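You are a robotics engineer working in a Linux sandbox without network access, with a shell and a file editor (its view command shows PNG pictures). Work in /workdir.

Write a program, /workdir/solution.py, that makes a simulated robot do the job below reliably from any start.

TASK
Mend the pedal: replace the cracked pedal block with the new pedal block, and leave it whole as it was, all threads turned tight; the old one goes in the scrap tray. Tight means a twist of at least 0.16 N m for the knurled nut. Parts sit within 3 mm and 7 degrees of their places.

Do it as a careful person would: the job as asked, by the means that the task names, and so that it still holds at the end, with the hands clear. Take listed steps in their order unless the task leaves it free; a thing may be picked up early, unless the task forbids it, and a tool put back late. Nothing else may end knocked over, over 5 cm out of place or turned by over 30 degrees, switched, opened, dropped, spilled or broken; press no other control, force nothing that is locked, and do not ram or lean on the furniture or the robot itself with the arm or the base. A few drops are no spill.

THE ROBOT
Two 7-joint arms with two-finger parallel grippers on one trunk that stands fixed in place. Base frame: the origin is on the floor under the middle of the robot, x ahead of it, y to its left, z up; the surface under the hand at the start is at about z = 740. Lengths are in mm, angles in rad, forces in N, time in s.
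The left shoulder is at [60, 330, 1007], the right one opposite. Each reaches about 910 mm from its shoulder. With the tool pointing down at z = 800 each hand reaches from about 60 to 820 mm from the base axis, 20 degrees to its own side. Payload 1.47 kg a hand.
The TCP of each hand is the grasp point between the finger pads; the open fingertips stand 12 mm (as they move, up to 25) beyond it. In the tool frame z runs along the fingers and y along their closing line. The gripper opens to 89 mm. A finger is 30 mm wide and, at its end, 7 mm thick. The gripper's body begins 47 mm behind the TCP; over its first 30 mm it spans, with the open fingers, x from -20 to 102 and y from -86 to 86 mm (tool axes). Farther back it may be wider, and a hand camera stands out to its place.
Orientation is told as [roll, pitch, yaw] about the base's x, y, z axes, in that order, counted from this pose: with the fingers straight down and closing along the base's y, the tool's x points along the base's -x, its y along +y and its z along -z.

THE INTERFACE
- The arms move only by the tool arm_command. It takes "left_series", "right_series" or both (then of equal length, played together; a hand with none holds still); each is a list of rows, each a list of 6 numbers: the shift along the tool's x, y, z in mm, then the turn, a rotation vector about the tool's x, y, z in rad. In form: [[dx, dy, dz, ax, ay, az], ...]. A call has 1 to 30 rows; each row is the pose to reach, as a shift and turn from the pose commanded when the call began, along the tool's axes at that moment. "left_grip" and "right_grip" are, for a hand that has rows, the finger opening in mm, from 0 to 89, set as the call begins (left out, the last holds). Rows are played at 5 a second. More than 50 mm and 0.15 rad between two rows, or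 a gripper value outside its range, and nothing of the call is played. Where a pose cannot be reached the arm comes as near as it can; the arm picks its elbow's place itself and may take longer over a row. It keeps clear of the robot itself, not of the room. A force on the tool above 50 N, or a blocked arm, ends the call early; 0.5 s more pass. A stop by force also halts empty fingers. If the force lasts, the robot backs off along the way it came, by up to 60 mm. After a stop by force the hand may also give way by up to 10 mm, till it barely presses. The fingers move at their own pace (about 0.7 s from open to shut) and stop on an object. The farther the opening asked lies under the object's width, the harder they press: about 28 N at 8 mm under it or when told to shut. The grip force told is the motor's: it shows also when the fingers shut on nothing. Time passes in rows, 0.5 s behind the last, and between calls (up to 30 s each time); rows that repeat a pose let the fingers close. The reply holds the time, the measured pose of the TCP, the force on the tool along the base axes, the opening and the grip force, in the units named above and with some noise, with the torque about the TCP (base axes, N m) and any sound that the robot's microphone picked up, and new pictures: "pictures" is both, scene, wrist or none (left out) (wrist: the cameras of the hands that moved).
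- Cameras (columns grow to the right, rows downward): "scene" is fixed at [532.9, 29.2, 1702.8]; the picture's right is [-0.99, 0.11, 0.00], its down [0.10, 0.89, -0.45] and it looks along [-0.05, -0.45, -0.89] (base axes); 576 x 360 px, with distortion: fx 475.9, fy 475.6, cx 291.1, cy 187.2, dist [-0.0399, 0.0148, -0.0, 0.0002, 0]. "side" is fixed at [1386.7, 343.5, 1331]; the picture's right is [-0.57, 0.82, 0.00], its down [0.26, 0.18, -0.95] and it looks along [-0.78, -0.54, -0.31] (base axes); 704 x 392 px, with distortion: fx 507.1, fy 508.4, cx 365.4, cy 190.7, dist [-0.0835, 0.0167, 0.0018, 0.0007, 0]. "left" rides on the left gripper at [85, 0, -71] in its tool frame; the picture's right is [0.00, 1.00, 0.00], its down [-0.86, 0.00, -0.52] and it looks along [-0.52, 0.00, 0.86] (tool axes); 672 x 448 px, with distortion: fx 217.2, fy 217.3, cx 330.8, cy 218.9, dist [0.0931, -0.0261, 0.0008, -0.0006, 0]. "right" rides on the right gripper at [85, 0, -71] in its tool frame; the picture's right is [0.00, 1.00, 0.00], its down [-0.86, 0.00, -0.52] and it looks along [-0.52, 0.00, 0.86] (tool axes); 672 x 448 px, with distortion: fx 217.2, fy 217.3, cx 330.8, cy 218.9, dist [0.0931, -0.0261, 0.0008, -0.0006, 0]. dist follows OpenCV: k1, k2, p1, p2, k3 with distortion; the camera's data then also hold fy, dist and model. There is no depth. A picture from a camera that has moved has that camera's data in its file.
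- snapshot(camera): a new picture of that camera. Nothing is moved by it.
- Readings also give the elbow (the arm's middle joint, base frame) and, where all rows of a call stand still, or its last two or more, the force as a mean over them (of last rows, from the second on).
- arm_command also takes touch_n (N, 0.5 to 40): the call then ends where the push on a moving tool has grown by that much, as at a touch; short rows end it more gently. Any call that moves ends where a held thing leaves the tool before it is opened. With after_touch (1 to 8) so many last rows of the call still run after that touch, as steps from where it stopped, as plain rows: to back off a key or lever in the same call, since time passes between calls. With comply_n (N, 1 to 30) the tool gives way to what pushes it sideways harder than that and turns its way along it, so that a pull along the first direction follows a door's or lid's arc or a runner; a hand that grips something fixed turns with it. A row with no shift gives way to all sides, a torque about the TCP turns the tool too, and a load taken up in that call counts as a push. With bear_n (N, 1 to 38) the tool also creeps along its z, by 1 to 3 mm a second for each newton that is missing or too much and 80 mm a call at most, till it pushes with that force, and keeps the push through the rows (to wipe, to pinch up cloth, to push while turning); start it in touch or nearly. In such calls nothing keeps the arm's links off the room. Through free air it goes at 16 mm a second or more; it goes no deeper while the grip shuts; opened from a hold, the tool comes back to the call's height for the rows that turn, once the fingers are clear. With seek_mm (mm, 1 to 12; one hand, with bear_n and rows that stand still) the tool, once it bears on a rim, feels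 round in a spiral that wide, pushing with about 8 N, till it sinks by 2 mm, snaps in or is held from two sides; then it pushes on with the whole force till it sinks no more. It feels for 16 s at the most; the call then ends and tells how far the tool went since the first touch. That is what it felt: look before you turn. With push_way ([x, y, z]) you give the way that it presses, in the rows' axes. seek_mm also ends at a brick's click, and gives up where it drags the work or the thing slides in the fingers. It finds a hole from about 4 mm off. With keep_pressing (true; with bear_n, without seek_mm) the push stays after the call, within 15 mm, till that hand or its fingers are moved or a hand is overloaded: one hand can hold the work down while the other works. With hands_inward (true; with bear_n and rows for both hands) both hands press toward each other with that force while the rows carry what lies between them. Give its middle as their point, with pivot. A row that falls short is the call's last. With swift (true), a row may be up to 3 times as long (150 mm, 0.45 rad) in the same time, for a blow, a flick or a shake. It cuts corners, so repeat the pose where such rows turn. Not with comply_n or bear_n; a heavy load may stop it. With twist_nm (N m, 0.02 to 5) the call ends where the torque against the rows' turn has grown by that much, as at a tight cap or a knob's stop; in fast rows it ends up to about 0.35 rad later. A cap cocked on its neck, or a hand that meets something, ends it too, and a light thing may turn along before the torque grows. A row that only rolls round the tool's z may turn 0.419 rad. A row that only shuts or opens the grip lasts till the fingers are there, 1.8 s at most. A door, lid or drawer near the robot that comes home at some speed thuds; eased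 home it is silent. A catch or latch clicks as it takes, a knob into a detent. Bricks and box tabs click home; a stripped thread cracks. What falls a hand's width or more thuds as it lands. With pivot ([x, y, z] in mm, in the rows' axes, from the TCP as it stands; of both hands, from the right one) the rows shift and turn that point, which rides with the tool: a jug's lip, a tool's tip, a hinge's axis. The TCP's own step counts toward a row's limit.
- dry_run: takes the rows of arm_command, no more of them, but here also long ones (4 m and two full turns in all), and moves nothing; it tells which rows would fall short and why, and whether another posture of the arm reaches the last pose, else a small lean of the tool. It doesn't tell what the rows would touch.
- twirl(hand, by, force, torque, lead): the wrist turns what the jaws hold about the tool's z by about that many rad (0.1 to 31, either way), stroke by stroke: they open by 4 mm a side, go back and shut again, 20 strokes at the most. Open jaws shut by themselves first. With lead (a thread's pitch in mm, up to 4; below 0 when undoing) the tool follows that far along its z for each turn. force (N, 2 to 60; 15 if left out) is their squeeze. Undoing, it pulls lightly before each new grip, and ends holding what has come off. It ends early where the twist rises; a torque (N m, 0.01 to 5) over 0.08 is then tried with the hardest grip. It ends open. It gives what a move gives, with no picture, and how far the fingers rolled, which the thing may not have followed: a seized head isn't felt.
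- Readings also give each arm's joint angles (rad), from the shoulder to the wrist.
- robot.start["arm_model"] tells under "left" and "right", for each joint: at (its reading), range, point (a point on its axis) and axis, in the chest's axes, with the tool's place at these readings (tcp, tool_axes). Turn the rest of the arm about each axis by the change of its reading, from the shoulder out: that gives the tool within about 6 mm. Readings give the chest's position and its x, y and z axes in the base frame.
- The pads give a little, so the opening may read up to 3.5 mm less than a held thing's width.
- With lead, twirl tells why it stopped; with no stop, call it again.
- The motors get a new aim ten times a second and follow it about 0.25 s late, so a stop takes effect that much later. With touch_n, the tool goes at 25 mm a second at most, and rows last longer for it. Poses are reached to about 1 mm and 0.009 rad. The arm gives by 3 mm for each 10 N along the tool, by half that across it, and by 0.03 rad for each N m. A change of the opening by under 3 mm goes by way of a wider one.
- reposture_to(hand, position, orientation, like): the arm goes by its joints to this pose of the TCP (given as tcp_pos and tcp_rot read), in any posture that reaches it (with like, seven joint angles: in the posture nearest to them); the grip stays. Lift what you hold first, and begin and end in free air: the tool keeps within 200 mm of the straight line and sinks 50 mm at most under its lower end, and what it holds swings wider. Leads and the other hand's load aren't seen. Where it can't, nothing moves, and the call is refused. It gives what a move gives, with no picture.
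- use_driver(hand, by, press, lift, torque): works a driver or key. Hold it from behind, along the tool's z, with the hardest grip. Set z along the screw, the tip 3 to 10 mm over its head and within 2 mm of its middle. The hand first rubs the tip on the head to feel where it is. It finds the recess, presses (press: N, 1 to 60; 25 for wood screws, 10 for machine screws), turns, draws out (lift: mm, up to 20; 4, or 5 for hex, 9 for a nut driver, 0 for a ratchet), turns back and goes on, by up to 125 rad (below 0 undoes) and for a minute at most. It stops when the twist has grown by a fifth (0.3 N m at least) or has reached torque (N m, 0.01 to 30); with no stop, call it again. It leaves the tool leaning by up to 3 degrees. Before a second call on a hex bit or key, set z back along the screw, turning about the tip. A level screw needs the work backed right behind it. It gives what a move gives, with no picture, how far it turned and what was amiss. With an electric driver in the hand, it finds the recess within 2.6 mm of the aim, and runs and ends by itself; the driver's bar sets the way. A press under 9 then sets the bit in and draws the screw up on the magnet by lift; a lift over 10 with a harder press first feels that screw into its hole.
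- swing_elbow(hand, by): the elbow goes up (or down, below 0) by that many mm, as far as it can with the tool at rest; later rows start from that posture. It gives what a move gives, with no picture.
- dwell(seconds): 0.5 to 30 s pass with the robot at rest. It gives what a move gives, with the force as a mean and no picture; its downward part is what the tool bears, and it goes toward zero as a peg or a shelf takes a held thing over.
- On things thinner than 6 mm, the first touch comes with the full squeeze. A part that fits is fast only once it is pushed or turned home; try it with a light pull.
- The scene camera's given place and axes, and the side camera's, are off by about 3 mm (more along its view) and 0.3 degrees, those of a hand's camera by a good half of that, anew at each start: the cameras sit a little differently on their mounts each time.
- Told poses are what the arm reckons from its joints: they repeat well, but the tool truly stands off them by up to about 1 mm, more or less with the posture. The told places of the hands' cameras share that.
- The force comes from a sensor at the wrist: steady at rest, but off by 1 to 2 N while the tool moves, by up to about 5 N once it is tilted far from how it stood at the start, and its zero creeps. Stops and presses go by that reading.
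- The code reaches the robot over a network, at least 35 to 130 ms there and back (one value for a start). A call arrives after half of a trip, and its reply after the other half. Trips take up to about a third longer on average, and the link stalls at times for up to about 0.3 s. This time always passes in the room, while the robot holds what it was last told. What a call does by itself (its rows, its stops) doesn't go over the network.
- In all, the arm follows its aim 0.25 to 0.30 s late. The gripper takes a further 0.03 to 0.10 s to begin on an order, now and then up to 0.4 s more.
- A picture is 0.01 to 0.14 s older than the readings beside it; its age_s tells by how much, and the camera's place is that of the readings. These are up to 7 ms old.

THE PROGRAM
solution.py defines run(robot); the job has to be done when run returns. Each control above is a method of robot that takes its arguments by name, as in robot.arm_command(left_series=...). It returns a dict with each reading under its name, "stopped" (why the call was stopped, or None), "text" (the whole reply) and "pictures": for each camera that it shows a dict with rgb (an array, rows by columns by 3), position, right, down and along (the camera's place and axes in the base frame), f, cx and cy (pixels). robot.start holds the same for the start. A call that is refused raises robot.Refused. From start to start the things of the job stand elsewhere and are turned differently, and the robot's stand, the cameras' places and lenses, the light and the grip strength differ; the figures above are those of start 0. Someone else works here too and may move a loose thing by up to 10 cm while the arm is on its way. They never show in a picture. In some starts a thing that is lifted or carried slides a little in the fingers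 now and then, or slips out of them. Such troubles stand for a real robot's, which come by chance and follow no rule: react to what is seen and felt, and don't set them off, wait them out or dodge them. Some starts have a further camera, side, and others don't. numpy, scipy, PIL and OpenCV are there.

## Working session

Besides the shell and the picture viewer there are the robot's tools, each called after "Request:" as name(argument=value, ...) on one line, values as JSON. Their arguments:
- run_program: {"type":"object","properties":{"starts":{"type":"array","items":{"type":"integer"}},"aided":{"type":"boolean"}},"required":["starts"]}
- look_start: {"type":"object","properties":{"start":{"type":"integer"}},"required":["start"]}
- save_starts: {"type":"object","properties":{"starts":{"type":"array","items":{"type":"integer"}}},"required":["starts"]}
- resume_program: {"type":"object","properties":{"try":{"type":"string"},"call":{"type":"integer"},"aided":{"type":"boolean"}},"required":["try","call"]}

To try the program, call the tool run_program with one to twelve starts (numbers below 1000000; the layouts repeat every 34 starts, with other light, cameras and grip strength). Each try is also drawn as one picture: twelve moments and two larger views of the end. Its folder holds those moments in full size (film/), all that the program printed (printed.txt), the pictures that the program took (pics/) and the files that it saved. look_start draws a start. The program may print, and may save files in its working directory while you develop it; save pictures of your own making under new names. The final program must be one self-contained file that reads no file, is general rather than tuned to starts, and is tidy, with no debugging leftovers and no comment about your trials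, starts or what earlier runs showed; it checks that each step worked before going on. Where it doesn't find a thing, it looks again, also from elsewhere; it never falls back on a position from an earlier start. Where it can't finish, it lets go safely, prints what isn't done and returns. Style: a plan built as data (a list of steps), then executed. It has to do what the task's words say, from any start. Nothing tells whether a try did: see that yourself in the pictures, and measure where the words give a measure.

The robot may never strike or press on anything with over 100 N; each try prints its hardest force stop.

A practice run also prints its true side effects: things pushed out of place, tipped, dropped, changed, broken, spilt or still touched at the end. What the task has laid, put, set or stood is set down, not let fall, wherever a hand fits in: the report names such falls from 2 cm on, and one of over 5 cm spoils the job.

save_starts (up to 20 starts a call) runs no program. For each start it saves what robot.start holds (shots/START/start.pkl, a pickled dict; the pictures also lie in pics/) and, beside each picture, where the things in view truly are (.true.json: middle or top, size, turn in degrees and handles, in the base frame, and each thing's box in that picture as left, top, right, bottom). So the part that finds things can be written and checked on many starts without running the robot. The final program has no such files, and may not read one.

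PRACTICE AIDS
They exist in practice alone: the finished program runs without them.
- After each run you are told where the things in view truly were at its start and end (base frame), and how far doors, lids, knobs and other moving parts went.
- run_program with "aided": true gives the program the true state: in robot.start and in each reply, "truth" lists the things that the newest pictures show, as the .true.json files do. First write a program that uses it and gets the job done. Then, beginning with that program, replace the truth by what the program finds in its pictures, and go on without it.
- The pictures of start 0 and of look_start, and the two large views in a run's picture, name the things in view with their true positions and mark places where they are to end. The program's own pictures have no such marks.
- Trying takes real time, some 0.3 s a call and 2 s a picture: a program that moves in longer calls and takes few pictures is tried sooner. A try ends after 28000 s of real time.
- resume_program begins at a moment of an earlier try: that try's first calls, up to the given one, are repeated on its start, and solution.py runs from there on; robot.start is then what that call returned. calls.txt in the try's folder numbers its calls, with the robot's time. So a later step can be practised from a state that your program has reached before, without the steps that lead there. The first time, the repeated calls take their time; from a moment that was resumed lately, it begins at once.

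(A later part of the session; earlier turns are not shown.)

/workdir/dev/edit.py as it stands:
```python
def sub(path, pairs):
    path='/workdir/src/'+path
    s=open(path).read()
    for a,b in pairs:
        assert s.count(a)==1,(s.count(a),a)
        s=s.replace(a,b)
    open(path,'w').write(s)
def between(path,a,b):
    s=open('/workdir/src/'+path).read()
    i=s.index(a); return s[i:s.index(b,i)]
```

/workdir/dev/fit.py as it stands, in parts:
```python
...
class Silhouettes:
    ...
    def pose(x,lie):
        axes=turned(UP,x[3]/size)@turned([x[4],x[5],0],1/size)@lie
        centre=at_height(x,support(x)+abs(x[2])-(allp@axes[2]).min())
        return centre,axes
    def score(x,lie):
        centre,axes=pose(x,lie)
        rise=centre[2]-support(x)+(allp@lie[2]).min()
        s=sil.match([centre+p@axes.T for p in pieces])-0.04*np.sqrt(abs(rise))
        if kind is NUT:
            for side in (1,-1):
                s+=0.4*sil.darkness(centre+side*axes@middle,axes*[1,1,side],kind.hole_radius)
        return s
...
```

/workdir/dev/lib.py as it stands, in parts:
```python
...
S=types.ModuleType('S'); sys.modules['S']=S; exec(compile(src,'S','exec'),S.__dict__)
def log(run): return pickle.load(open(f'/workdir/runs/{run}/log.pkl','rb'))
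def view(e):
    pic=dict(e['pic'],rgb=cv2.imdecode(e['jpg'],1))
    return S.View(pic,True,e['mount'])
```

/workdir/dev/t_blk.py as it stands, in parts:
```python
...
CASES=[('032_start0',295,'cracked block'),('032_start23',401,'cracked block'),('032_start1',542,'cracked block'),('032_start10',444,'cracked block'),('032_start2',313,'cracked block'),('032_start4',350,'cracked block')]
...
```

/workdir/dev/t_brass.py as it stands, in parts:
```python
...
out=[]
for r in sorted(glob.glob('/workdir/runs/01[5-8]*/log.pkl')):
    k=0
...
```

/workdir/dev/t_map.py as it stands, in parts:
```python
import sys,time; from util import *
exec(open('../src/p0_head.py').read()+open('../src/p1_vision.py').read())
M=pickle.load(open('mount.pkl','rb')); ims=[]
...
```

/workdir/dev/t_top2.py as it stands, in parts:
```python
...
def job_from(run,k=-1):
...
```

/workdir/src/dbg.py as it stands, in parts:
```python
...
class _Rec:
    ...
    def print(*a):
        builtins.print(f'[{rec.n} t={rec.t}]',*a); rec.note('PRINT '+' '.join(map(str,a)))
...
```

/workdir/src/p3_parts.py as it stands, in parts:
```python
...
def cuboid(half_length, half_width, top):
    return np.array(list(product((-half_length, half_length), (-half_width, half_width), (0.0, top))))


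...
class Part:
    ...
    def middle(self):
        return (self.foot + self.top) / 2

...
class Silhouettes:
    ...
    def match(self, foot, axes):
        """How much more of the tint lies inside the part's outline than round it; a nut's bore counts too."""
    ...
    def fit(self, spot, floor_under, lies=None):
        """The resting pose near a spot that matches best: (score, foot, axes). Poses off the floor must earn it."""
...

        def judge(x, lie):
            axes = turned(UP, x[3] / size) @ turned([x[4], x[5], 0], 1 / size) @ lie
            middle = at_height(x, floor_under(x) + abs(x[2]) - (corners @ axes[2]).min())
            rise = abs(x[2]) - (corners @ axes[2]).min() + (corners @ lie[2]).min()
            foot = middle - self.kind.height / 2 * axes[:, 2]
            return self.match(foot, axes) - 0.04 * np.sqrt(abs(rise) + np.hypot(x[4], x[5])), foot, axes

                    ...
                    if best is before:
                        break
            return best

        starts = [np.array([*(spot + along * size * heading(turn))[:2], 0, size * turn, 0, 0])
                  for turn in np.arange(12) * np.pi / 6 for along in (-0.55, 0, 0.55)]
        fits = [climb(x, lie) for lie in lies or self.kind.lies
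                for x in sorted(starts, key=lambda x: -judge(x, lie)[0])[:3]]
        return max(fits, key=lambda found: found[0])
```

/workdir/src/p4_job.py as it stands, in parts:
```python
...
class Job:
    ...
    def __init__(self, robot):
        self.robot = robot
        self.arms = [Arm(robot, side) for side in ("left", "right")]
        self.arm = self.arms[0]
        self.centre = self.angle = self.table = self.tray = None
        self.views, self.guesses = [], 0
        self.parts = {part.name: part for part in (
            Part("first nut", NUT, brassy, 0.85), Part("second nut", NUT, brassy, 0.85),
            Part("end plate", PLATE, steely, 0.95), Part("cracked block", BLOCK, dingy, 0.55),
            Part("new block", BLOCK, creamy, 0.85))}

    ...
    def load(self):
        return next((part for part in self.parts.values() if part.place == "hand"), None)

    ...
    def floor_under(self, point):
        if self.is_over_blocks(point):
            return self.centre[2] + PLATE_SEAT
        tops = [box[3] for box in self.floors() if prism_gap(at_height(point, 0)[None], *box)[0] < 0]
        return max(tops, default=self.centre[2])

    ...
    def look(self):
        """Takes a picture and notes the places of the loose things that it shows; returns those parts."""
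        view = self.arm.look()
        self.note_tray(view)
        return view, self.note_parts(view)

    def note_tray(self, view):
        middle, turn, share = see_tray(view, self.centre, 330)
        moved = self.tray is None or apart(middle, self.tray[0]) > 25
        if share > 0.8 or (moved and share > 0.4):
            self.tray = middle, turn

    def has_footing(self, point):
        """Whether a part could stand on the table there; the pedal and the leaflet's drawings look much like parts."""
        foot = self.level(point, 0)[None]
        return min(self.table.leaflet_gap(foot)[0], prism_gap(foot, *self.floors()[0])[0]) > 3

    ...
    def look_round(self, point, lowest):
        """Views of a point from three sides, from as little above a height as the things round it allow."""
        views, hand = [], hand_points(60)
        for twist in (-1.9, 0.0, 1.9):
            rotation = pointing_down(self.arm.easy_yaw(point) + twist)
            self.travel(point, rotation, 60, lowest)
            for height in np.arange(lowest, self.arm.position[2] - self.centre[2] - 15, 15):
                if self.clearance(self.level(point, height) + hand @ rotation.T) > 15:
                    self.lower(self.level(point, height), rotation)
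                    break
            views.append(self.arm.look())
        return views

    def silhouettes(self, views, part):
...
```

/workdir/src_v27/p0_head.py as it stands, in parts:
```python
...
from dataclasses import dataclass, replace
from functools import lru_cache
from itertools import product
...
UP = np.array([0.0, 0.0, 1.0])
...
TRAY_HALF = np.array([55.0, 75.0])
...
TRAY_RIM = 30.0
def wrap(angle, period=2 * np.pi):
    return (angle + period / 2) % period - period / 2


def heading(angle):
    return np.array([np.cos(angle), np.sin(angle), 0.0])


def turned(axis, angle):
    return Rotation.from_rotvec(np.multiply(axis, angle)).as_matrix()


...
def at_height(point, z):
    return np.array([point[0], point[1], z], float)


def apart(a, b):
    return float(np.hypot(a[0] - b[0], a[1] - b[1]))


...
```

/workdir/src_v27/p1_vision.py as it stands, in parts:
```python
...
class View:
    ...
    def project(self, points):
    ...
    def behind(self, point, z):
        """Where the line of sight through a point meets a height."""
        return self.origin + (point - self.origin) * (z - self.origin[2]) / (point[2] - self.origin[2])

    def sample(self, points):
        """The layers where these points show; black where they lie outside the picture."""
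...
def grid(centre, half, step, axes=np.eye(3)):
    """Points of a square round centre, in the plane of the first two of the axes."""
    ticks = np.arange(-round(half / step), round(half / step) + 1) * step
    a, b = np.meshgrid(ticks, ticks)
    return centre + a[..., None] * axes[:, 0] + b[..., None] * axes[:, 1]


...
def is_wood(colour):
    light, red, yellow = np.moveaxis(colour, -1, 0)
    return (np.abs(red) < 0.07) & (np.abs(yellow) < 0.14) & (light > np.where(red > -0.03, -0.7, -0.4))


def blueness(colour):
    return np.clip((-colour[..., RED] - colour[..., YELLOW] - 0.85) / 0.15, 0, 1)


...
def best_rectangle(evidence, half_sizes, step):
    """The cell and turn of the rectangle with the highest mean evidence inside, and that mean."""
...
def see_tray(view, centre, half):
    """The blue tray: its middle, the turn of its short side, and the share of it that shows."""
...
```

```bash
cd /workdir && cat src/p1_vision.py; python - <<'E'
import json,glob
f=glob.glob('/workdir/shots/13/**/*scene*.true.json',recursive=True)[0]
for t in json.load(open(f)) if isinstance(json.load(open(f)),list) else json.load(open(f)).get('things',[]):
    if 'tray' in t['name']: print(t)
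E
```

```text
# ---------------------------------------------------------------- pictures

LIGHT, RED, YELLOW = 0, 1, 2


class View:
    """A picture with its camera. Its layers are log brightness and two log colour ratios, all counted from wood."""

    def __init__(self, picture, on_hand=False, mount_error=np.zeros(6)):
        self.picture = picture
        self.told_axes = np.array([picture["right"], picture["down"], picture["along"]], float)
        self.correct(mount_error)
        rgb = cv2.GaussianBlur(np.asarray(picture["rgb"], np.float32), (0, 0), 0.5) + 4.0
        logs = np.log(rgb)
        layers = np.dstack([np.log(rgb.mean(2)), logs[..., 0] - logs[..., 1], logs[..., 1] - logs[..., 2]])
        if on_hand:
            layers = layers[:int(0.86 * len(layers))]
        self.layers = layers - self.wood_colour(layers)

    @staticmethod
    def wood_colour(layers):
        pixels = layers[::3, ::3].reshape(-1, 3)
        brown = pixels[(np.abs(pixels[:, RED] - 0.28) < 0.16) & (np.abs(pixels[:, YELLOW] - 0.5) < 0.22)]
        if len(brown) < 50:
            return np.float32([np.median(pixels[:, LIGHT]), 0.26, 0.48])
        return np.median(brown[brown[:, LIGHT] > np.percentile(brown[:, LIGHT], 85) - 0.4], axis=0)

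    def correct(self, mount_error):
        self.origin = np.asarray(self.picture["position"], float) + mount_error[:3] @ self.told_axes
        self.axes = Rotation.from_rotvec(mount_error[3:]).as_matrix().T @ self.told_axes

    def project(self, points):
        pic = self.picture
        local = (np.asarray(points, float) - self.origin) @ self.axes.T
        depth = np.maximum(local[..., 2], 1e-3)
        x, y = local[..., 0] / depth, local[..., 1] / depth
        k1, k2, p1, p2, k3 = pic.get("dist", np.zeros(5))
        beyond = x * x + y * y > 3.6
        x, y = np.where(beyond, 0.0, x), np.where(beyond, 0.0, y)
        r2 = x * x + y * y
        gain = 1 + r2 * (k1 + r2 * (k2 + r2 * k3))
        column = pic["f"] * (x * gain + 2 * p1 * x * y + p2 * (r2 + 2 * x * x)) + pic["cx"]
        row = pic.get("fy", pic["f"]) * (y * gain + p1 * (r2 + 2 * y * y) + 2 * p2 * x * y) + pic["cy"]
        return np.where(beyond[..., None], -100.0, np.stack([column, row], -1))

    def behind(self, point, z):
        """Where the line of sight through a point meets a height."""
        return self.origin + (point - self.origin) * (z - self.origin[2]) / (point[2] - self.origin[2])

    def sample(self, points):
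        """The layers where these points show; black where they lie outside the picture."""
        pixels = self.project(points)
        where = pixels.reshape(-1, 2)[:, ::-1].T
        values = [ndimage.map_coordinates(self.layers[..., k], where, order=1, cval=blank)
                  for k, blank in enumerate((-3.0, -0.2, -0.4))]
        return np.stack(values, -1).reshape(pixels.shape[:-1] + (3,))


def grid(centre, half, step, axes=np.eye(3)):
    """Points of a square round centre, in the plane of the first two of the axes."""
    ticks = np.arange(-round(half / step), round(half / step) + 1) * step
    a, b = np.meshgrid(ticks, ticks)
    return centre + a[..., None] * axes[:, 0] + b[..., None] * axes[:, 1]


def ring_mean(layer, inner, outer, step):
    radius = np.linalg.norm(grid(np.zeros(3), outer + step, step), axis=-1)
    kernel = np.clip((outer - radius) / step + 0.5, 0, 1)
    if inner:
        kernel -= np.clip((inner - radius) / step + 0.5, 0, 1)
    return cv2.filter2D(layer, -1, np.float32(kernel / kernel.sum()), borderType=cv2.BORDER_REPLICATE)


def shifted(layer, offset, step):
    """The layer as read at an offset from each cell."""
    matrix = np.float32([[1, 0, -offset[0] / step], [0, 1, -offset[1] / step]])
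    return cv2.warpAffine(layer, matrix, layer.shape[::-1], borderMode=cv2.BORDER_REPLICATE)


def peaks(score, spacing, count, floor):
    tops = np.argwhere((score == ndimage.maximum_filter(score, int(spacing) | 1)) & (score > floor))
    return sorted(map(tuple, tops), key=lambda cell: -score[cell])[:count]


def find_bore(view, centre, radius, search, axes=np.eye(3)):
    """The middle of the dark hole near centre, in the plane of the axes, and its contrast."""
    step = 0.25
    points = grid(centre, search + radius + 4, step, axes)
    light = view.sample(points)[..., LIGHT]
    contrast = ring_mean(light, radius + 0.4, radius + 3, step) - ring_mean(light, 1.0, radius - 0.4, step)
    contrast[np.linalg.norm(points - centre, axis=-1) > search] = -9
    best = np.unravel_index(contrast.argmax(), contrast.shape)
    weight = np.maximum(contrast - 0.9 * contrast[best], 0) + 1e-9 * (contrast == contrast[best])
    weight[np.linalg.norm(points - points[best], axis=-1) > 2] = 0
    return np.tensordot(weight, points, 2) / weight.sum(), float(contrast[best])


def pedal_candidates(views, centre, half, step):
    """Places and directions of two brass nuts with steel between them, best first, with their scores."""
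    points = grid(at_height(centre, TABLE + NUT_TOP - 2), half, step)
    maps = []
    for view in views:
        layers = view.sample(points)
        light, yellow = layers[..., LIGHT], layers[..., YELLOW]
        bore = ring_mean(light, 5, 9, step) - ring_mean(light, 0, 3, step)
        brass = np.minimum(ring_mean(yellow, 3, 9, step), 0.45) + np.clip(bore, -0.1, 0.35)
        maps.append((brass, np.maximum(ring_mean(yellow, 0, 6, step), -0.45)))
    angles = np.radians(np.arange(0, 180, 5))
    scores = np.zeros((len(angles),) + points.shape[:2], np.float32)
    for score, angle in zip(scores, angles):
        along = heading(angle)
        for brass, tint in maps:
            nuts = np.minimum(shifted(brass, ROD_OFFSET * along, step), shifted(brass, -ROD_OFFSET * along, step))
            between = np.maximum.reduce([tint, shifted(tint, 10 * along, step), shifted(tint, -10 * along, step)])
            score += np.maximum(nuts - between - 0.15, 0) * (nuts > -0.15)
    best = scores.max(0)
    return [(at_height(points[cell], TABLE), angles[scores[:, cell[0], cell[1]].argmax()], float(best[cell]))
            for cell in peaks(best, 60 / step, 3, 0.15)]


def fit_pedal(sightings, centre, angle, top):
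    """The pedal's middle and direction and the hand camera's mounting error, from its views of both nuts' bores."""
    seen = [(view, view.project(bores)) for view, bores in sightings]
    usual_error = np.array([1.2, 1.2, 2.0, 0.002, 0.002, 0.002])

    def misfit(x):
        bores = at_height(x, top) + np.outer([-1, 1], ROD_OFFSET * heading(x[2]))
        errors = [x[3:]]
        for view, pixels in seen:
            view.correct(x[3:] * usual_error)
            errors.append((view.project(bores) - pixels).ravel() / 0.5)
        return np.concatenate(errors)

    fit = least_squares(misfit, np.r_[centre[:2], angle, np.zeros(6)], loss="soft_l1", diff_step=1e-5)
    return fit.x[:2], fit.x[2], fit.x[3:] * usual_error, float(np.abs(fit.fun[6:]).max() * 0.5)


def holes(view, centre, half, radius, floor=0.25):
    """Dark holes with an even, brighter rim in the level plane round centre."""
    step = 1.0
    points = grid(centre, half, step)
    light = view.sample(points)[..., LIGHT]
    soft = ring_mean(light, 0, 1.5, step)
    rim = np.minimum.reduce([shifted(soft, (radius + 3) * heading(a), step) for a in np.arange(8) * np.pi / 4])
    contrast = rim - ring_mean(light, 0, radius - 1, step)
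    return [find_bore(view, points[cell], radius, 1.5)[0] for cell in peaks(contrast, 9, 25, floor)]


def circle(centre, radius, count=24):
    return centre + radius * np.array([heading(a) for a in np.arange(count) * 2 * np.pi / count])


def unlike(a, b):
    """How far two colours lie apart."""
    return np.linalg.norm((a - b) * [1.0, 3.0, 2.0], axis=-1)


def is_brass(colour):
    """Brass is yellower than wood, and still yellow where it glares."""
    return colour[..., YELLOW] - 1.6 * np.minimum(colour[..., RED], 0) * (colour[..., LIGHT] > 0.2) > 0.17


def is_pale(colour):
    return (colour[..., RED] < -0.09) & (colour[..., YELLOW] < -0.12) & (colour[..., RED] > -0.38)


def is_wood(colour):
    light, red, yellow = np.moveaxis(colour, -1, 0)
    return (np.abs(red) < 0.07) & (np.abs(yellow) < 0.14) & (light > np.where(red > -0.03, -0.7, -0.4))


def blueness(colour):
    return np.clip((-colour[..., RED] - colour[..., YELLOW] - 0.85) / 0.15, 0, 1)


def hole_pairs(view, centre, half, radius):
    found = holes(view, centre, half, radius)
    return [(a, b) for i, a in enumerate(found) for b in found[:i] if abs(apart(a, b) - 2 * ROD_OFFSET) < 3]


def see_pedal(view, centre, half):
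    """The bores of the two nuts on the pedal, or None."""
    for a, b in hole_pairs(view, centre, half, 3.0):
        tints = [np.median(view.sample(circle(bore, 7)), axis=0)[YELLOW] for bore in (a, b)]
        between = np.median(view.sample(circle((a + b) / 2, 5)), axis=0)
        if is_pale(between) and min(tints) > between[YELLOW] - 0.05 and max(tints) > between[YELLOW] + 0.2:
            return np.array([a, b])
    return None


def outline_fit(view, centre, half_sizes, angles):
    """For each turn of a level rectangle: the contrast across each of its sides, and how uneven it is inside."""
    along = np.stack([np.cos(angles), np.sin(angles), 0 * angles], -1)[:, None]
    across = np.cross(UP, along)
    spread = np.linspace(-0.8, 0.8, 9)[:, None]
    a, b = half_sizes
    sides = [(along, a, across * b), (-along, a, across * b), (across, b, along * a), (-across, b, along * a)]
    inner, outer = (np.stack([view.sample(centre + out * (reach + gap) + spread * run) for out, reach, run in sides], 1)
                    for gap in (-1.5, 1.5))
    usual = np.median(inner, axis=(1, 2), keepdims=True)
    return np.minimum(unlike(inner, outer), 0.8).mean(-1), unlike(inner, usual).mean((1, 2))


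def best_angle(angles, scores, period):
    """The middle of the peak of a score over turns."""
    top = scores.argmax()
    offsets = wrap(angles - angles[top], period)
    weight = np.maximum(scores - scores[top] + 0.25 * np.ptp(scores), 1e-9) * (np.abs(offsets) < 0.3)
    return angles[top] + (weight * offsets).sum() / weight.sum()


def see_blocks(view, centre, half):
    """Standing cream blocks, by their square top with its bore: (middle of the top, turn, score)."""
    found = []
    angles = np.radians(np.arange(0.0, 90.0, 2.0))
    plates = see_plates(view, view.behind(centre, centre[2] - 69), 1.4 * half + 50)
    for bore in holes(view, centre, half, 3.4):
        behind = view.behind(bore, centre[2] - 69)[None]
        if any(score > 0.55 and prism_gap(behind, *plate, (49, 14), np.inf)[0] < 2 for *plate, score in plates):
            continue
        if is_pale(np.median(view.sample(circle(bore, 8)), axis=0)):
            edges, uneven = outline_fit(view, bore, (12, 12), angles)
            scores = edges.mean(1) - uneven
            top = scores.argmax()
            squareness = scores[top] - scores[(top + len(angles) // 2) % len(angles)]
            score = min(scores[top] + np.sort(edges[top])[1], 2.5 * squareness)
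            found.append((bore, best_angle(angles, scores, np.pi / 2), score))
    return found


def see_nuts(view, centre, half):
    """Upright brass nuts, by their round top with its bore, which stays yellow when the top glares."""
    found = []
    for bore in holes(view, centre, half, 3.0):
        core, inner, outer = (view.sample(circle(bore, radius)) for radius in (1.0, 8.5, 13.5))
        glares = np.median(inner[:, LIGHT]) > 0.1 and np.median(core[:, YELLOW]) > 0.4
        if glares or is_brass(inner).mean() > 0.8:
            found.append((bore, 0.0, np.minimum(unlike(inner, outer), 0.8).mean()))
    return found


def see_plates(view, centre, half):
    """End plates that lie flat, by their two holes and their outline."""
    found = []
    for a, b in hole_pairs(view, centre, half, 3.8):
        if all(is_pale(np.median(view.sample(circle(hole, 8)), axis=0)) for hole in (a, b)):
            angle = np.arctan2(b[1] - a[1], b[0] - a[0])
            edges, _ = outline_fit(view, (a + b) / 2, (49, 14), np.array([angle]))
            found.append(((a + b) / 2, angle, edges.mean()))
    return found


def best_rectangle(evidence, half_sizes, step):
    """The cell and turn of the rectangle with the highest mean evidence inside, and that mean."""
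    offsets = grid(np.zeros(3), np.hypot(*half_sizes) + step, step)
    angles = np.radians(np.arange(0.0, 180.0, 5.0))
    means = []
    for angle in angles:
        inside = np.clip((half_sizes - np.abs(offsets @ turned(UP, angle))[..., :2]) / step + 0.5, 0, 1).prod(-1)
        means.append(cv2.filter2D(np.float32(evidence), -1, np.float32(inside / inside.sum()),
                                  borderType=cv2.BORDER_CONSTANT))
    means = np.array(means)
    scores = means.max((1, 2))
    best = means[scores.argmax()]
    labels, _ = ndimage.label(best >= best.max() - 0.01)
    plateau = np.argwhere(labels == labels.flat[best.argmax()])
    return tuple(np.round(plateau.mean(0)).astype(int)), best_angle(angles, scores, np.pi), float(best.max())


def see_tray(view, centre, half):
    """The blue tray: its middle, the turn of its short side, and the share of it that shows."""
    step = 3.0
    points = grid(at_height(centre, centre[2] + 0.6 * TRAY_RIM), half + 90, step)
    colours = view.sample(points)
    cell, angle, share = best_rectangle(blueness(colours) - is_wood(colours), TRAY_HALF, step)
    return at_height(points[cell], centre[2]), angle, share


class TableMap:
    """Where the table shows bare wood round the pedal, and where the leaflet's lower edge runs."""

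    STEP = 4.0

    def __init__(self, views, centre):
        self.centre = centre
        self.points = grid(centre, 400, self.STEP)
        colours = np.array([view.sample(self.points) for view in views])
        wood = is_wood(colours).sum(0) > 0.4 * (colours[..., LIGHT] > -1.3).sum(0)
        wood = ndimage.binary_opening(ndimage.binary_closing(wood), iterations=2)
        self.room = ndimage.distance_transform_edt(np.pad(wood, 1))[1:-1, 1:-1] * self.STEP
        pale = (is_pale(colours) & (colours[..., LIGHT] > -0.6) & (colours[..., YELLOW] > -0.45)).any(0)
        paper = self.points[ndimage.binary_opening(pale & ~wood, iterations=4)] - centre
        self.to_leaflet, self.leaflet_edge = np.zeros(3), 999.0
        if len(paper) > 300:
            self.fit_leaflet(self.points[wood] - centre, np.median(paper, axis=0))

    def fit_leaflet(self, wood, paper):
        """Takes the line at which the wood ends most sharply on the paper's side."""
        edges, best = np.arange(48.0, 300.0, 2.0), 0
        for angle in np.arctan2(paper[1], paper[0]) + np.radians(np.arange(-50, 51, 2)):
            normal = heading(angle)
            depths = np.sort(wood[np.abs(wood @ np.cross(UP, normal)) < 200] @ normal)
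            before, at, after = (np.searchsorted(depths, edges + shift) for shift in (-14, 0, 14))
            drop = (at - before) - (after - at)
            if drop.max() > best:
                best, self.to_leaflet, self.leaflet_edge = drop.max(), normal, edges[drop.argmax()]

    def bare(self, points):
        """The radius of bare table round each point."""
        cells = (np.reshape(points, (-1, 3))[:, 1::-1] - self.points[0, 0, 1::-1]) / self.STEP
        return ndimage.map_coordinates(self.room, cells.T, order=1)

    def rule_out(self, point):
        self.room = np.minimum(self.room, np.linalg.norm((self.points - point)[..., :2], axis=-1) - 20)

    def leaflet_gap(self, points):
        """How far points lie before or above the leaflet, which leans back from its lower edge."""
        height = points[:, 2] - self.centre[2]
        before = self.leaflet_edge + 0.48 * height - (points - self.centre) @ self.to_leaflet
        return np.maximum(0.9 * before, height - 270)
{'name': 'scrap tray', 'top': [539.0, -91.0, 744.0], 'size': [104.0, 144.0], 'yaw': -160.0}
{'name': 'scrap tray', 'centre': [539.0, -91.0, 755.0], 'size': [110.0, 150.0, 30.0], 'yaw': -160.0, 'tilt': 0, 'foot_top_z': [740.0, 770.0], 'box': [323, 207, 390, 270]}
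```

```bash
cd /workdir && cat dev/edit.py && cat > dev/t_tray3.py <<'E'
from t_blk import *
import time
def climb(score,x,steps=(6,3,1.5,0.7)):
    best=score(x)
    for step in steps:
        for _ in range(8):
            before=best
            for move in step*np.vstack([np.eye(len(x)),-np.eye(len(x))]):
                trial=score(x+move)
                if trial>best: best,x=trial,x+move
            if best==before: break
    return x
def refine(view,middle,turn):
    points=S.grid(middle+S.TRAY_RIM*S.UP,160,2.5).reshape(-1,3)
    colours=view.sample(points); evidence=S.blueness(colours)-S.is_wood(colours)
    keep=evidence!=0; points,evidence=points[keep],evidence[keep]
    sights=np.array([view.origin+(points-view.origin)*(middle[2]+h-view.origin[2])/(middle[2]+S.TRAY_RIM-view.origin[2]) for h in (0,15,30)])
    def cover(x):
        gaps=(np.abs((sights[...,:2]-x[:2])@S.turned(S.UP,x[2]/90)[:2,:2])-S.TRAY_HALF).max(-1).min(0)
        return evidence@np.clip(0.5-gaps/3,0,1)
    x=climb(cover,np.array([*middle[:2],90*turn]))
    return S.at_height(x,middle[2]),x[2]/90
if __name__=='__main__':
  R=[]
  for run,n,_ in CASES:
    L=log(run); k=max(i for i,e in enumerate(L) if e['n']<=n); j,L=job_from(run,k)
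    for e in L[0:k+1:2]:
        T=[t for t in e['truth'] if 'tray' in t['name']]; v=view(e)
        m,t,s=S.see_tray(v,j.centre,330)
        if T and (s>0.4):
            t0=time.time(); m2,t2=refine(v,m,t); t0=time.time()-t0
            err=lambda m,t:(S.apart(m,T[0]['centre']),abs(np.degrees(S.wrap(t-np.radians(T[0]['yaw']),np.pi))))
            R.append((s,*err(m,t),*err(m2,t2),t0))
  R=np.array(R)
  for lo,hi in ((0.4,0.6),(0.6,0.8),(0.8,1.1)):
    Q=R[(R[:,0]>lo)&(R[:,0]<=hi)]; print(lo,len(Q),'median',np.median(Q,0).round(2),'p90',np.percentile(Q,90,axis=0).round(2),'max',Q.max(0).round(2))
E
cd dev && python t_tray3.py
```

```text
def sub(path, pairs):
    path='/workdir/src/'+path
    s=open(path).read()
    for a,b in pairs:
        assert s.count(a)==1,(s.count(a),a)
        s=s.replace(a,b)
    open(path,'w').write(s)
def between(path,a,b):
    s=open('/workdir/src/'+path).read()
    i=s.index(a); return s[i:s.index(b,i)]
0.4 29 median [0.52 7.14 1.52 1.32 0.69 0.06] p90 [ 0.58 12.51  5.46  3.51  1.96  0.08] max [ 0.6  27.21 87.63 27.16 89.09  0.1 ]
0.6 34 median [0.73 6.07 0.79 1.73 0.6  0.06] p90 [ 0.79 16.52  8.71  9.9   4.79  0.08] max [ 0.8  34.23 89.15 40.11 89.    0.09]
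0.8 67 median [0.9  5.83 0.62 1.76 0.57 0.06] p90 [ 0.97 14.36  3.45  3.46  1.38  0.08] max [ 0.99 26.11 65.62 20.45 74.53  0.12]
```

```bash
cd /workdir/dev && cat > t_tray4.py <<'E'
from t_tray3 import *
R=[]
for run,n,_ in CASES+[('032_start3',400,''),('032_start9',400,'')]:
    L=log(run); k=max(i for i,e in enumerate(L) if e['n']<=n); j,L=job_from(run,k)
    for e in L[0:k+1]:
        T=[t for t in e['truth'] if 'tray' in t['name']]; v=view(e)
        m,t,s=S.see_tray(v,j.centre,330)
        if T and (s>0.4):
            m2,t2=refine(v,m,t)
            err=lambda m,t:(S.apart(m,T[0]['centre']),abs(np.degrees(S.wrap(t-np.radians(T[0]['yaw']),np.pi))))
            rim=m2+S.cuboid(*S.TRAY_HALF,30)[1::2]@S.turned(S.UP,t2).T
            px=v.project(rim); inview=((px>0)&(px<v.layers.shape[1::-1])).all(1).sum()
            R.append((s,v.origin[2]-740,inview,*err(m,t),*err(m2,t2)))
            if R[-1][5]>5 or R[-1][6]>3: print(run,e['n'],np.round(R[-1],1).tolist(),e['tag'][-25:])
R=np.array(R); np.save('/tmp/tray.npy',R); print(len(R))
E
python t_tray4.py
```

```text
032_start23 79 [0.5, 137.9, 2.0, 21.3, 87.6, 26.7, 86.1] confirm_fallen.look_round
032_start23 257 [0.9, 137.7, 2.0, 18.7, 41.5, 13.8, 6.2] confirm_fallen.look_round
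032_start1 10 [0.6, 266.4, 4.0, 10.9, 1.4, 3.4, 4.8] measure_pedal
032_start1 78 [0.6, 224.4, 2.0, 34.2, 81.7, 40.1, 74.5] confirm_fallen.look_round
032_start1 84 [0.4, 201.4, 1.0, 16.1, 6.3, 2.7, 10.1] confirm_fallen.look_round
032_start1 114 [0.5, 172.5, 1.0, 27.2, 87.6, 27.2, 89.1] confirm_fallen.look_round
032_start1 120 [0.5, 143.0, 2.0, 20.1, 89.3, 19.8, 88.8] confirm_fallen.look_round
032_start1 160 [0.6, 183.5, 1.0, 27.2, 87.4, 28.8, 89.3] confirm_fallen.look_round
032_start1 166 [0.8, 168.5, 3.0, 20.2, 5.2, 14.5, 1.0] confirm_fallen.look_round
032_start1 214 [0.5, 261.6, 4.0, 9.6, 3.2, 9.4, 3.1] l.fit_on_pedal.look_round
032_start1 245 [1.0, 137.9, 2.0, 24.1, 9.2, 12.9, 1.3] confirm_fallen.look_round
032_start1 423 [0.7, 292.2, 4.0, 6.1, 2.9, 8.2, 2.9] len.find_below.look_round
032_start1 434 [0.7, 186.7, 4.0, 6.1, 3.0, 10.2, 3.4] confirm_fallen.look_round
032_start1 508 [0.7, 258.2, 4.0, 9.6, 4.2, 6.8, 2.7] confirm_fallen.look_round
032_start1 518 [1.0, 291.9, 4.0, 12.1, 0.7, 9.7, 5.5] len.find_below.look_round
032_start1 538 [0.8, 174.4, 4.0, 12.4, 1.0, 9.1, 4.7] confirm_fallen.look_round
032_start10 95 [1.0, 126.3, 4.0, 36.0, 3.3, 6.1, 0.5] y.take_fallen._drag.where
032_start10 124 [0.9, 214.4, 2.0, 7.2, 78.8, 23.3, 77.3] confirm_fallen.look_round
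032_start10 320 [0.6, 183.1, 3.0, 24.0, 82.6, 26.5, 89.8] confirm_fallen.look_round
032_start10 326 [0.9, 138.0, 1.0, 2.7, 65.6, 20.5, 74.5] confirm_fallen.look_round
032_start10 366 [0.7, 283.3, 4.0, 21.3, 82.0, 26.9, 89.0] ate.put_by.set_aside.look
032_start2 307 [0.8, 144.1, 3.0, 23.9, 2.1, 8.7, 0.8] confirm_fallen.look_round
032_start4 10 [1.0, 266.4, 4.0, 3.5, 0.1, 5.4, 0.1] measure_pedal
032_start4 13 [0.5, 265.8, 4.0, 22.4, 82.0, 28.7, 85.8] measure_pedal
032_start4 305 [0.6, 139.3, 2.0, 24.9, 89.1, 29.4, 88.9] confirm_fallen.look_round
032_start4 311 [0.7, 139.3, 2.0, 25.1, 46.7, 9.4, 46.7] confirm_fallen.look_round
032_start4 350 [0.7, 148.0, 3.0, 17.2, 0.8, 4.2, 3.9] confirm_fallen.look_round
032_start9 168 [0.7, 203.2, 2.0, 15.0, 82.3, 24.2, 78.5] confirm_fallen.look_round
032_start9 350 [0.8, 148.3, 2.0, 18.3, 89.6, 27.9, 86.8] confirm_fallen.look_round
032_start9 395 [0.9, 136.0, 2.0, 21.4, 87.8, 27.6, 86.5] confirm_fallen.look_round
302
```

```bash
cd /workdir && grep -n "tray" src/p4_job.py src/p3_parts.py src/p1_vision.py | cut -c1-150; grep -ln "\.tray" dev/*.py
```

```text
src/p4_job.py:12:        self.centre = self.angle = self.table = self.tray = None
src/p4_job.py:36:        """The pedal's base and the tray's bottom as boxes: middle, turn, half sizes and the height of the top."""
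src/p4_job.py:38:        return base + ([(*self.tray, TRAY_HALF, self.centre[2] + TRAY_FLOOR)] if self.tray else [])
src/p4_job.py:53:                    if part.place in ("table", "tray") and part is not but]
src/p4_job.py:58:        if self.tray:
src/p4_job.py:59:            middle, turn = self.tray
src/p4_job.py:90:        self.note_tray(view)
src/p4_job.py:93:    def note_tray(self, view):
src/p4_job.py:94:        middle, turn, share = see_tray(view, self.centre, 330)
src/p4_job.py:95:        moved = self.tray is None or apart(middle, self.tray[0]) > 25
src/p4_job.py:97:            self.tray = middle, turn
src/p4_job.py:424:        """Whether a fallen part could lie there, in reach: where the table was bare, at the pedal or in the tray."""
src/p4_job.py:698:        """Maps the bare table, and finds the new block and the tray."""
src/p4_job.py:703:            self.note_tray(view)
src/p4_job.py:708:            if not self.tray:
src/p4_job.py:710:        if not self.tray:
src/p4_job.py:711:            raise Setback("the scrap tray is nowhere to be seen")
src/p4_job.py:853:        self.set_down(block, *self.bring_over_tray(block), "tray")
src/p4_job.py:856:        if apart(self.tray[0], block.middle) > 40 or blueness(view.sample(circle(block.middle, 6))).mean() > 0.5:
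src/p4_job.py:858:            raise Setback(f"the {name} isn't seen in the tray")
src/p4_job.py:860:    def bring_over_tray(self, part):
src/p4_job.py:861:        """Follows the tray till the held part is close over its middle; gives that place and the tool's yaw."""
src/p4_job.py:870:            middle = self.level(self.tray[0], TRAY_FLOOR)
src/p4_job.py:875:            if apart(self.tray[0], middle) < leeway:
src/p4_job.py:878:            if apart(self.tray[0], middle) < leeway:
src/p4_job.py:880:        raise Setback("the scrap tray doesn't keep its place")
src/p4_job.py:959:    Step("find the new block, the tray and room on the table", Job.survey_table),
src/p4_job.py:964:    Step("put the cracked block in the scrap tray", Job.scrap, ("cracked block",), vital=False),
src/p4_job.py:1000:        print("The pedal is mended, and the cracked block is in the scrap tray.")
src/p3_parts.py:60:    The places are pedal, hand, tray, table (standing there), unseen (standing, but not where it was),
src/p3_parts.py:150:def tray_region(red, yellow):
src/p3_parts.py:168:    return np.minimum(np.where(tray_region(red, yellow), 1, on_wood), brown)
src/p1_vision.py:272:def see_tray(view, centre, half):
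src/p1_vision.py:273:    """The blue tray: its middle, the turn of its short side, and the share of it that shows."""
dev/drop1.py
dev/resume_lib.py
dev/t_blk.py
dev/t_brass.py
dev/t_noway.py
dev/t_park.py
dev/t_plan.py
dev/t_plan2.py
```

```bash
cd /workdir && cp -r src src_v28a && cat > /tmp/e1.py <<'E'
import sys; sys.path.insert(0,'/workdir/dev')
from edit import *
old=between('p1_vision.py','def see_tray(view','class TableMap')
sub('p1_vision.py',[(old,'''def climb(score, x):
    """Goes from x to the highest score nearby, in ever shorter steps; gives that score and its place."""
    best = score(x)
    for step in (6, 3, 1.5, 0.7):
        for _ in range(8):
            before = best
            for move in step * np.vstack([np.eye(len(x)), -np.eye(len(x))]):
                trial = score(x + move)
                if trial > best:
                    best, x = trial, x + move
            if best == before:
                break
    return best, x


class TraySighting:
    """What a view shows of the blue tray: its rough pose, the share of it that shows, and the lines of sight round it.

    A pose is the tray's middle and the turn of its short side.
    """

    def __init__(self, view, centre):
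        step = 3.0
        points = grid(centre + 0.6 * TRAY_RIM * UP, 420, step)
        colours = view.sample(points)
        evidence = blueness(colours) - is_wood(colours)
        cell, turn, self.share = best_rectangle(evidence, TRAY_HALF, step)
        self.pose = at_height(points[cell], centre[2]), turn
        near = (np.linalg.norm(points - points[cell], axis=-1) < 150) & (evidence != 0)
        self.evidence = evidence[near]
        self.sights = np.array([view.behind(points[near], centre[2] + share * TRAY_RIM) for share in (0, 0.5, 1)])

    def cover(self, middle, turn):
        """How much more blue than wood shows inside the outline of a tray in this pose."""
        x, y, _ = np.abs((self.sights - middle) @ turned(UP, turn)).T
        gaps = np.maximum(x - TRAY_HALF[0], y - TRAY_HALF[1]).min(1)
        return self.evidence @ np.clip(0.5 - gaps / 3, 0, 1)


def fit_tray(sightings, *poses):
    """The tray's pose, near one of these or crosswise to it, that best explains the sightings."""
    def cover(x):
        return sum(sighting.cover(x, x[2] / 90) for sighting in sightings)

    starts = [at_height(middle, 90 * (turn + more)) for middle, turn in poses for more in (0, np.pi / 2)]
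    _, x = max((climb(cover, start) for start in starts), key=lambda fit: fit[0])
    return at_height(x, poses[0][0][2]), x[2] / 90


'''),
("(z - self.origin[2]) / (point[2] - self.origin[2])","(z - self.origin[2]) / (point[..., 2:] - self.origin[2])")])
old=between('p3_parts.py','        def judge(x, lie):','        return max(fits, key=lambda found: found[0])')+'        return max(fits, key=lambda found: found[0])'
sub('p3_parts.py',[(old,'''        def pose(lie, x):
            axes = turned(UP, x[3] / size) @ turned([x[4], x[5], 0], 1 / size) @ lie
            middle = at_height(x, floor_under(x) + abs(x[2]) - (corners @ axes[2]).min())
            return middle - self.kind.height / 2 * axes[:, 2], axes

        def judge(lie, x):
            foot, axes = pose(lie, x)
            rise = abs(x[2]) - (corners @ axes[2]).min() + (corners @ lie[2]).min()
            return self.match(foot, axes) - 0.04 * np.sqrt(abs(rise) + np.hypot(x[4], x[5]))

        starts = [np.array([*(spot + along * size * heading(turn))[:2], 0, size * turn, 0, 0])
                  for turn in np.arange(12) * np.pi / 6 for along in (-0.55, 0, 0.55)]
        fits = [(*climb(partial(judge, lie), start), lie) for lie in lies or self.kind.lies
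                for start in sorted(starts, key=lambda x: -judge(lie, x))[:3]]
        score, x, lie = max(fits, key=lambda fit: fit[0])
        return (score, *pose(lie, x))''')])
sub('p0_head.py',[("import lru_cache","import lru_cache, partial")])
old=between('p4_job.py','    def note_tray(self, view):','    def has_footing')
sub('p4_job.py',[(old,'''    def note_tray(self, view):
        """Fits the tray to its last sightings, leaving out those from before it was moved."""
        sighting = TraySighting(view, self.centre)
        if sighting.share > 0.4:
            fresh = fit_tray([sighting], sighting.pose)
            if self.tray is None or sighting.cover(*self.tray) < 0.8 * sighting.cover(*fresh):
                self.tray, self.tray_sightings = fresh, []
            self.tray_sightings = self.tray_sightings[-4:] + [sighting]
            self.tray = fit_tray(self.tray_sightings, self.tray, fresh)

'''),("        self.views, self.guesses = [], 0","        self.views, self.tray_sightings, self.guesses = [], [], 0"),
("            views.append(self.arm.look())\n        return views","            views.append(self.arm.look())\n            self.note_tray(views[-1])\n        return views")])
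E
python /tmp/e1.py && cat > dev/t_tray5.py <<'E'
from t_top2 import *
import os
def check(run,only_look=False):
    L=log(run)
    if len(L)<6 or not L[5]['truth']: return []
    j,L=job_from(run,5); R=[]; last=None
    for e in L[4:]:
        if only_look and not e['tag'].endswith('.look'): continue
        if 'where' in e['tag'] or 'check_tight' in e['tag'] or '_bring' in e['tag']: continue
        T=[t for t in e['truth'] if 'tray' in t['name']]
        t0=time.time(); j.note_tray(view(e)); t0=time.time()-t0
        if T and j.tray:
            T=T[0]; mv=last is not None and S.apart(last,T['centre'])>2; last=T['centre']
            R.append((S.apart(j.tray[0],T['centre']),abs(np.degrees(S.wrap(j.tray[1]-np.radians(T['yaw']),np.pi))),len(j.tray_sightings),t0))
            if mv or R[-1][0]>5 or R[-1][1]>3: print('  ',run,e['n'],'MOVED'*int(mv),np.round(R[-1],1).tolist(),e['tag'][-30:])
    return R
if __name__=='__main__':
  for run in sys.argv[1:]:
    if os.path.exists(f'/workdir/runs/{run}/log.pkl'):
        R=np.array(check(run))
        if len(R): print(run,len(R),np.median(R,0).round(1),R.max(0).round(1),flush=True)
E
cd dev; (python t_tray5.py 032_start23 032_start1 032_start0 > /tmp/a.txt 2>&1 &  python t_tray5.py 032_start10 032_start4 032_start9 032_start2 > /tmp/b.txt 2>&1; wait); cat /tmp/a.txt /tmp/b.txt; ls ../runs | cut -d_ -f1 | uniq -c | tr '\n' ' '; ls ../runs/*/log.pkl | cut -d/ -f3 | cut -d_ -f1 | uniq -c | tr '\n' ' '
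```

```text
032_start23 74 [0.7 0.1 5.  0.3] [1.3 0.8 5.  0.3]
   032_start1 279 MOVED [1.5, 0.9, 5.0, 0.3] _pedal.fit_on_pedal.look_round
032_start1 89 [1.7 0.4 5.  0.3] [2.7 1.  5.  0.4]
032_start0 49 [1.9 0.3 5.  0.4] [2.9 1.3 5.  0.5]
032_start10 61 [1.  0.5 5.  0.3] [1.8 1.1 5.  0.5]
032_start4 60 [1.2 0.3 5.  0.3] [2.  0.8 5.  0.5]
032_start9 174 [1.1 0.3 5.  0.3] [1.8 0.9 5.  0.5]
032_start2 35 [1.5 0.3 5.  0.3] [2.5 1.4 5.  0.5]
      1 003       1 004       1 005       1 006       1 007       1 008       1 009       1 010      12 011      12 012       1 013       1 014      12 015      12 016      12 017      12 018       1 019       1 020       1 021      12 022      12 023      12 024       1 025      12 026      12 027       1 028       1 029       1 030      10 031       8 032       1 003       1 004       1 005       1 006       1 007       1 008       1 009      12 011      12 012      12 015      12 016      12 017      12 018       1 025       1 029       1 030      10 031       8 032 
```

```bash
cd /workdir/dev && cat > t_tray6.py <<'E'
from t_tray5 import *
import glob
for f in sorted(glob.glob('/workdir/runs/01[5-8]*/log.pkl')):
    run=f.split('/')[-2]; L=log(run)
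    if not any(e.get('truth') for e in L): continue
    P=np.array([t['centre'] for e in L for t in e['truth'] if 'tray' in t['name']])
    if len(P) and np.ptp(P,axis=0).max()>5:
        print(run,np.ptp(P,axis=0))
        try:
            R=np.array(check(run)); print(run,len(R),np.median(R,0).round(1),R.max(0).round(1),flush=True)
        except Exception as x: print(repr(x))
E
timeout 550 python t_tray6.py
```

```text
017_start119 [ 8. 12.  0.]
   017_start119 545  [87.6, 15.6, 1.0, 0.2] put_on.fetch.pick_up.take_hold
017_start119 69 [1.4 0.2 5.  0.3] [87.6 15.6  5.   0.4]
```

```bash
cd /workdir/dev && cat > t_tray7.py <<'E'
from t_tray5 import *
from PIL import Image
L=log('017_start119'); j,_=job_from('017_start119',5)
e=[e for e in L if e['n']==545][0]; v=view(e); s=S.TraySighting(v,j.centre); f=S.fit_tray([s],s.pose)
T=[t for t in e['truth'] if 'tray' in t['name']][0]; true=(S.at_height(T['centre'],j.centre[2]),np.radians(T['yaw']))
print(v.origin,s.share,s.pose,f,true,s.cover(*f),s.cover(*true))
im=v.picture['rgb'].copy()
for (m,t),c in ((f,(255,0,0)),(true,(0,255,0))):
    P=m+S.cuboid(*S.TRAY_HALF,30)@S.turned(S.UP,t).T
    cv2.polylines(im,[cv2.convexHull(np.int32(v.project(P)))],True,c,1)
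Image.fromarray(im).save('/tmp/v.png')
E
python t_tray7.py
```

```text
[608.6048793  202.57000498 877.67996188] 0.4362856149673462 (array([ 3.96939750e+02, -1.56505785e-02,  7.39400000e+02]), np.float64(2.398608947709381)) (array([372.93975033,   7.48434942, 739.4       ]), np.float64(3.9694052745042776)) (array([449. , -36. , 739.4]), np.float64(-2.0420352248333655)) 794.3064363838391 515.3975887279311
```

View /tmp/v.png

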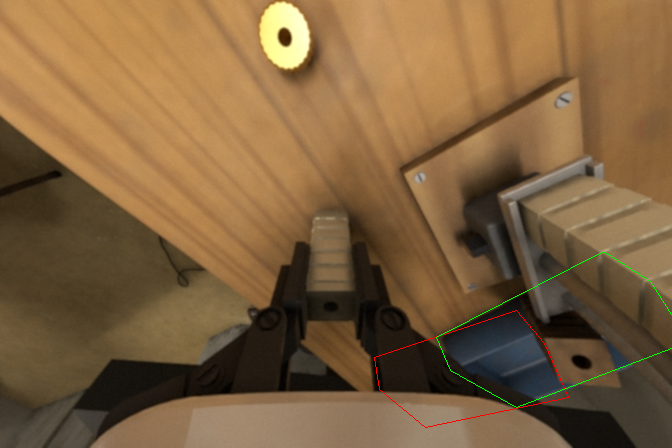

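```bash
cd /workdir && cat > /tmp/e2.py <<'E'
import sys; sys.path.insert(0,'/workdir/dev')
from edit import *
old=between('p1_vision.py','    def cover(self, middle, turn):','def fit_tray')
sub('p1_vision.py',[(old,'''    def inside(self, middle, turn):
        """The evidence inside the outline of a tray in this pose: above zero for blue, below for wood."""
        x, y, _ = np.abs((self.sights - middle) @ turned(UP, turn)).T
        gaps = np.maximum(x - TRAY_HALF[0], y - TRAY_HALF[1]).min(1)
        return self.evidence * np.clip(0.5 - gaps / 3, 0, 1)

    def blue_inside(self, middle, turn):
        return np.maximum(self.inside(middle, turn), 0).sum()


'''),("sum(sighting.cover(x, x[2] / 90) for","sum(sighting.inside(x, x[2] / 90).sum() for")])
sub('p4_job.py',[("sighting.cover(*self.tray) < 0.8 * sighting.cover(*fresh)","sighting.blue_inside(*self.tray) < 0.88 * sighting.blue_inside(*fresh)")])
E
python /tmp/e2.py; cd dev; (python t_tray5.py 017_start119 032_start23 032_start1 032_start0 > /tmp/a.txt 2>&1 &  python t_tray5.py 032_start10 032_start4 032_start9 032_start2 > /tmp/b.txt 2>&1; wait); cat /tmp/a.txt /tmp/b.txt; ls ../runs/02[2-7]* -d | head -3; ls ../runs/027_start250/pics | head -50 | tr '\n' ' '
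```

```text
017_start119 69 [1.4 0.2 5.  0.3] [2.4 0.7 5.  0.4]
032_start23 74 [0.7 0.1 5.  0.3] [1.3 0.8 5.  0.3]
   032_start1 279 MOVED [1.5, 0.9, 5.0, 0.3] _pedal.fit_on_pedal.look_round
032_start1 89 [1.7 0.4 5.  0.3] [2.7 1.  5.  0.4]
032_start0 49 [1.9 0.3 5.  0.4] [2.9 1.3 5.  0.5]
032_start10 61 [1.  0.5 5.  0.3] [1.8 1.1 5.  0.5]
032_start4 60 [1.2 0.3 5.  0.3] [2.  0.8 5.  0.5]
032_start9 174 [1.1 0.3 5.  0.3] [1.8 0.9 5.  0.5]
032_start2 35 [1.5 0.3 5.  0.3] [2.5 1.4 5.  0.5]
../runs/022_start204
../runs/022_start205
../runs/022_start206
000_left.json 000_left.png 000_right.json 000_right.png 000_scene.json 000_scene.png 000_side.json 000_side.png 005_right.json 005_right.png 008_right.json 008_right.png 012_right.json 012_right.png 015_right.json 015_right.png 060_right.json 060_right.png 102_right.json 102_right.png 119_right.json 119_right.png 134_right.json 134_right.png 137_right.json 137_right.png 143_right.json 143_right.png 147_right.json 147_right.png 149_right.json 149_right.png 153_right.json 153_right.png 159_right.json 159_right.png 167_right.json 167_right.png 169_right.json 169_right.png 173_right.json 173_right.png 186_right.json 186_right.png 188_right.json 188_right.png 193_right.json 193_right.png 213_right.json 213_right.png 
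```

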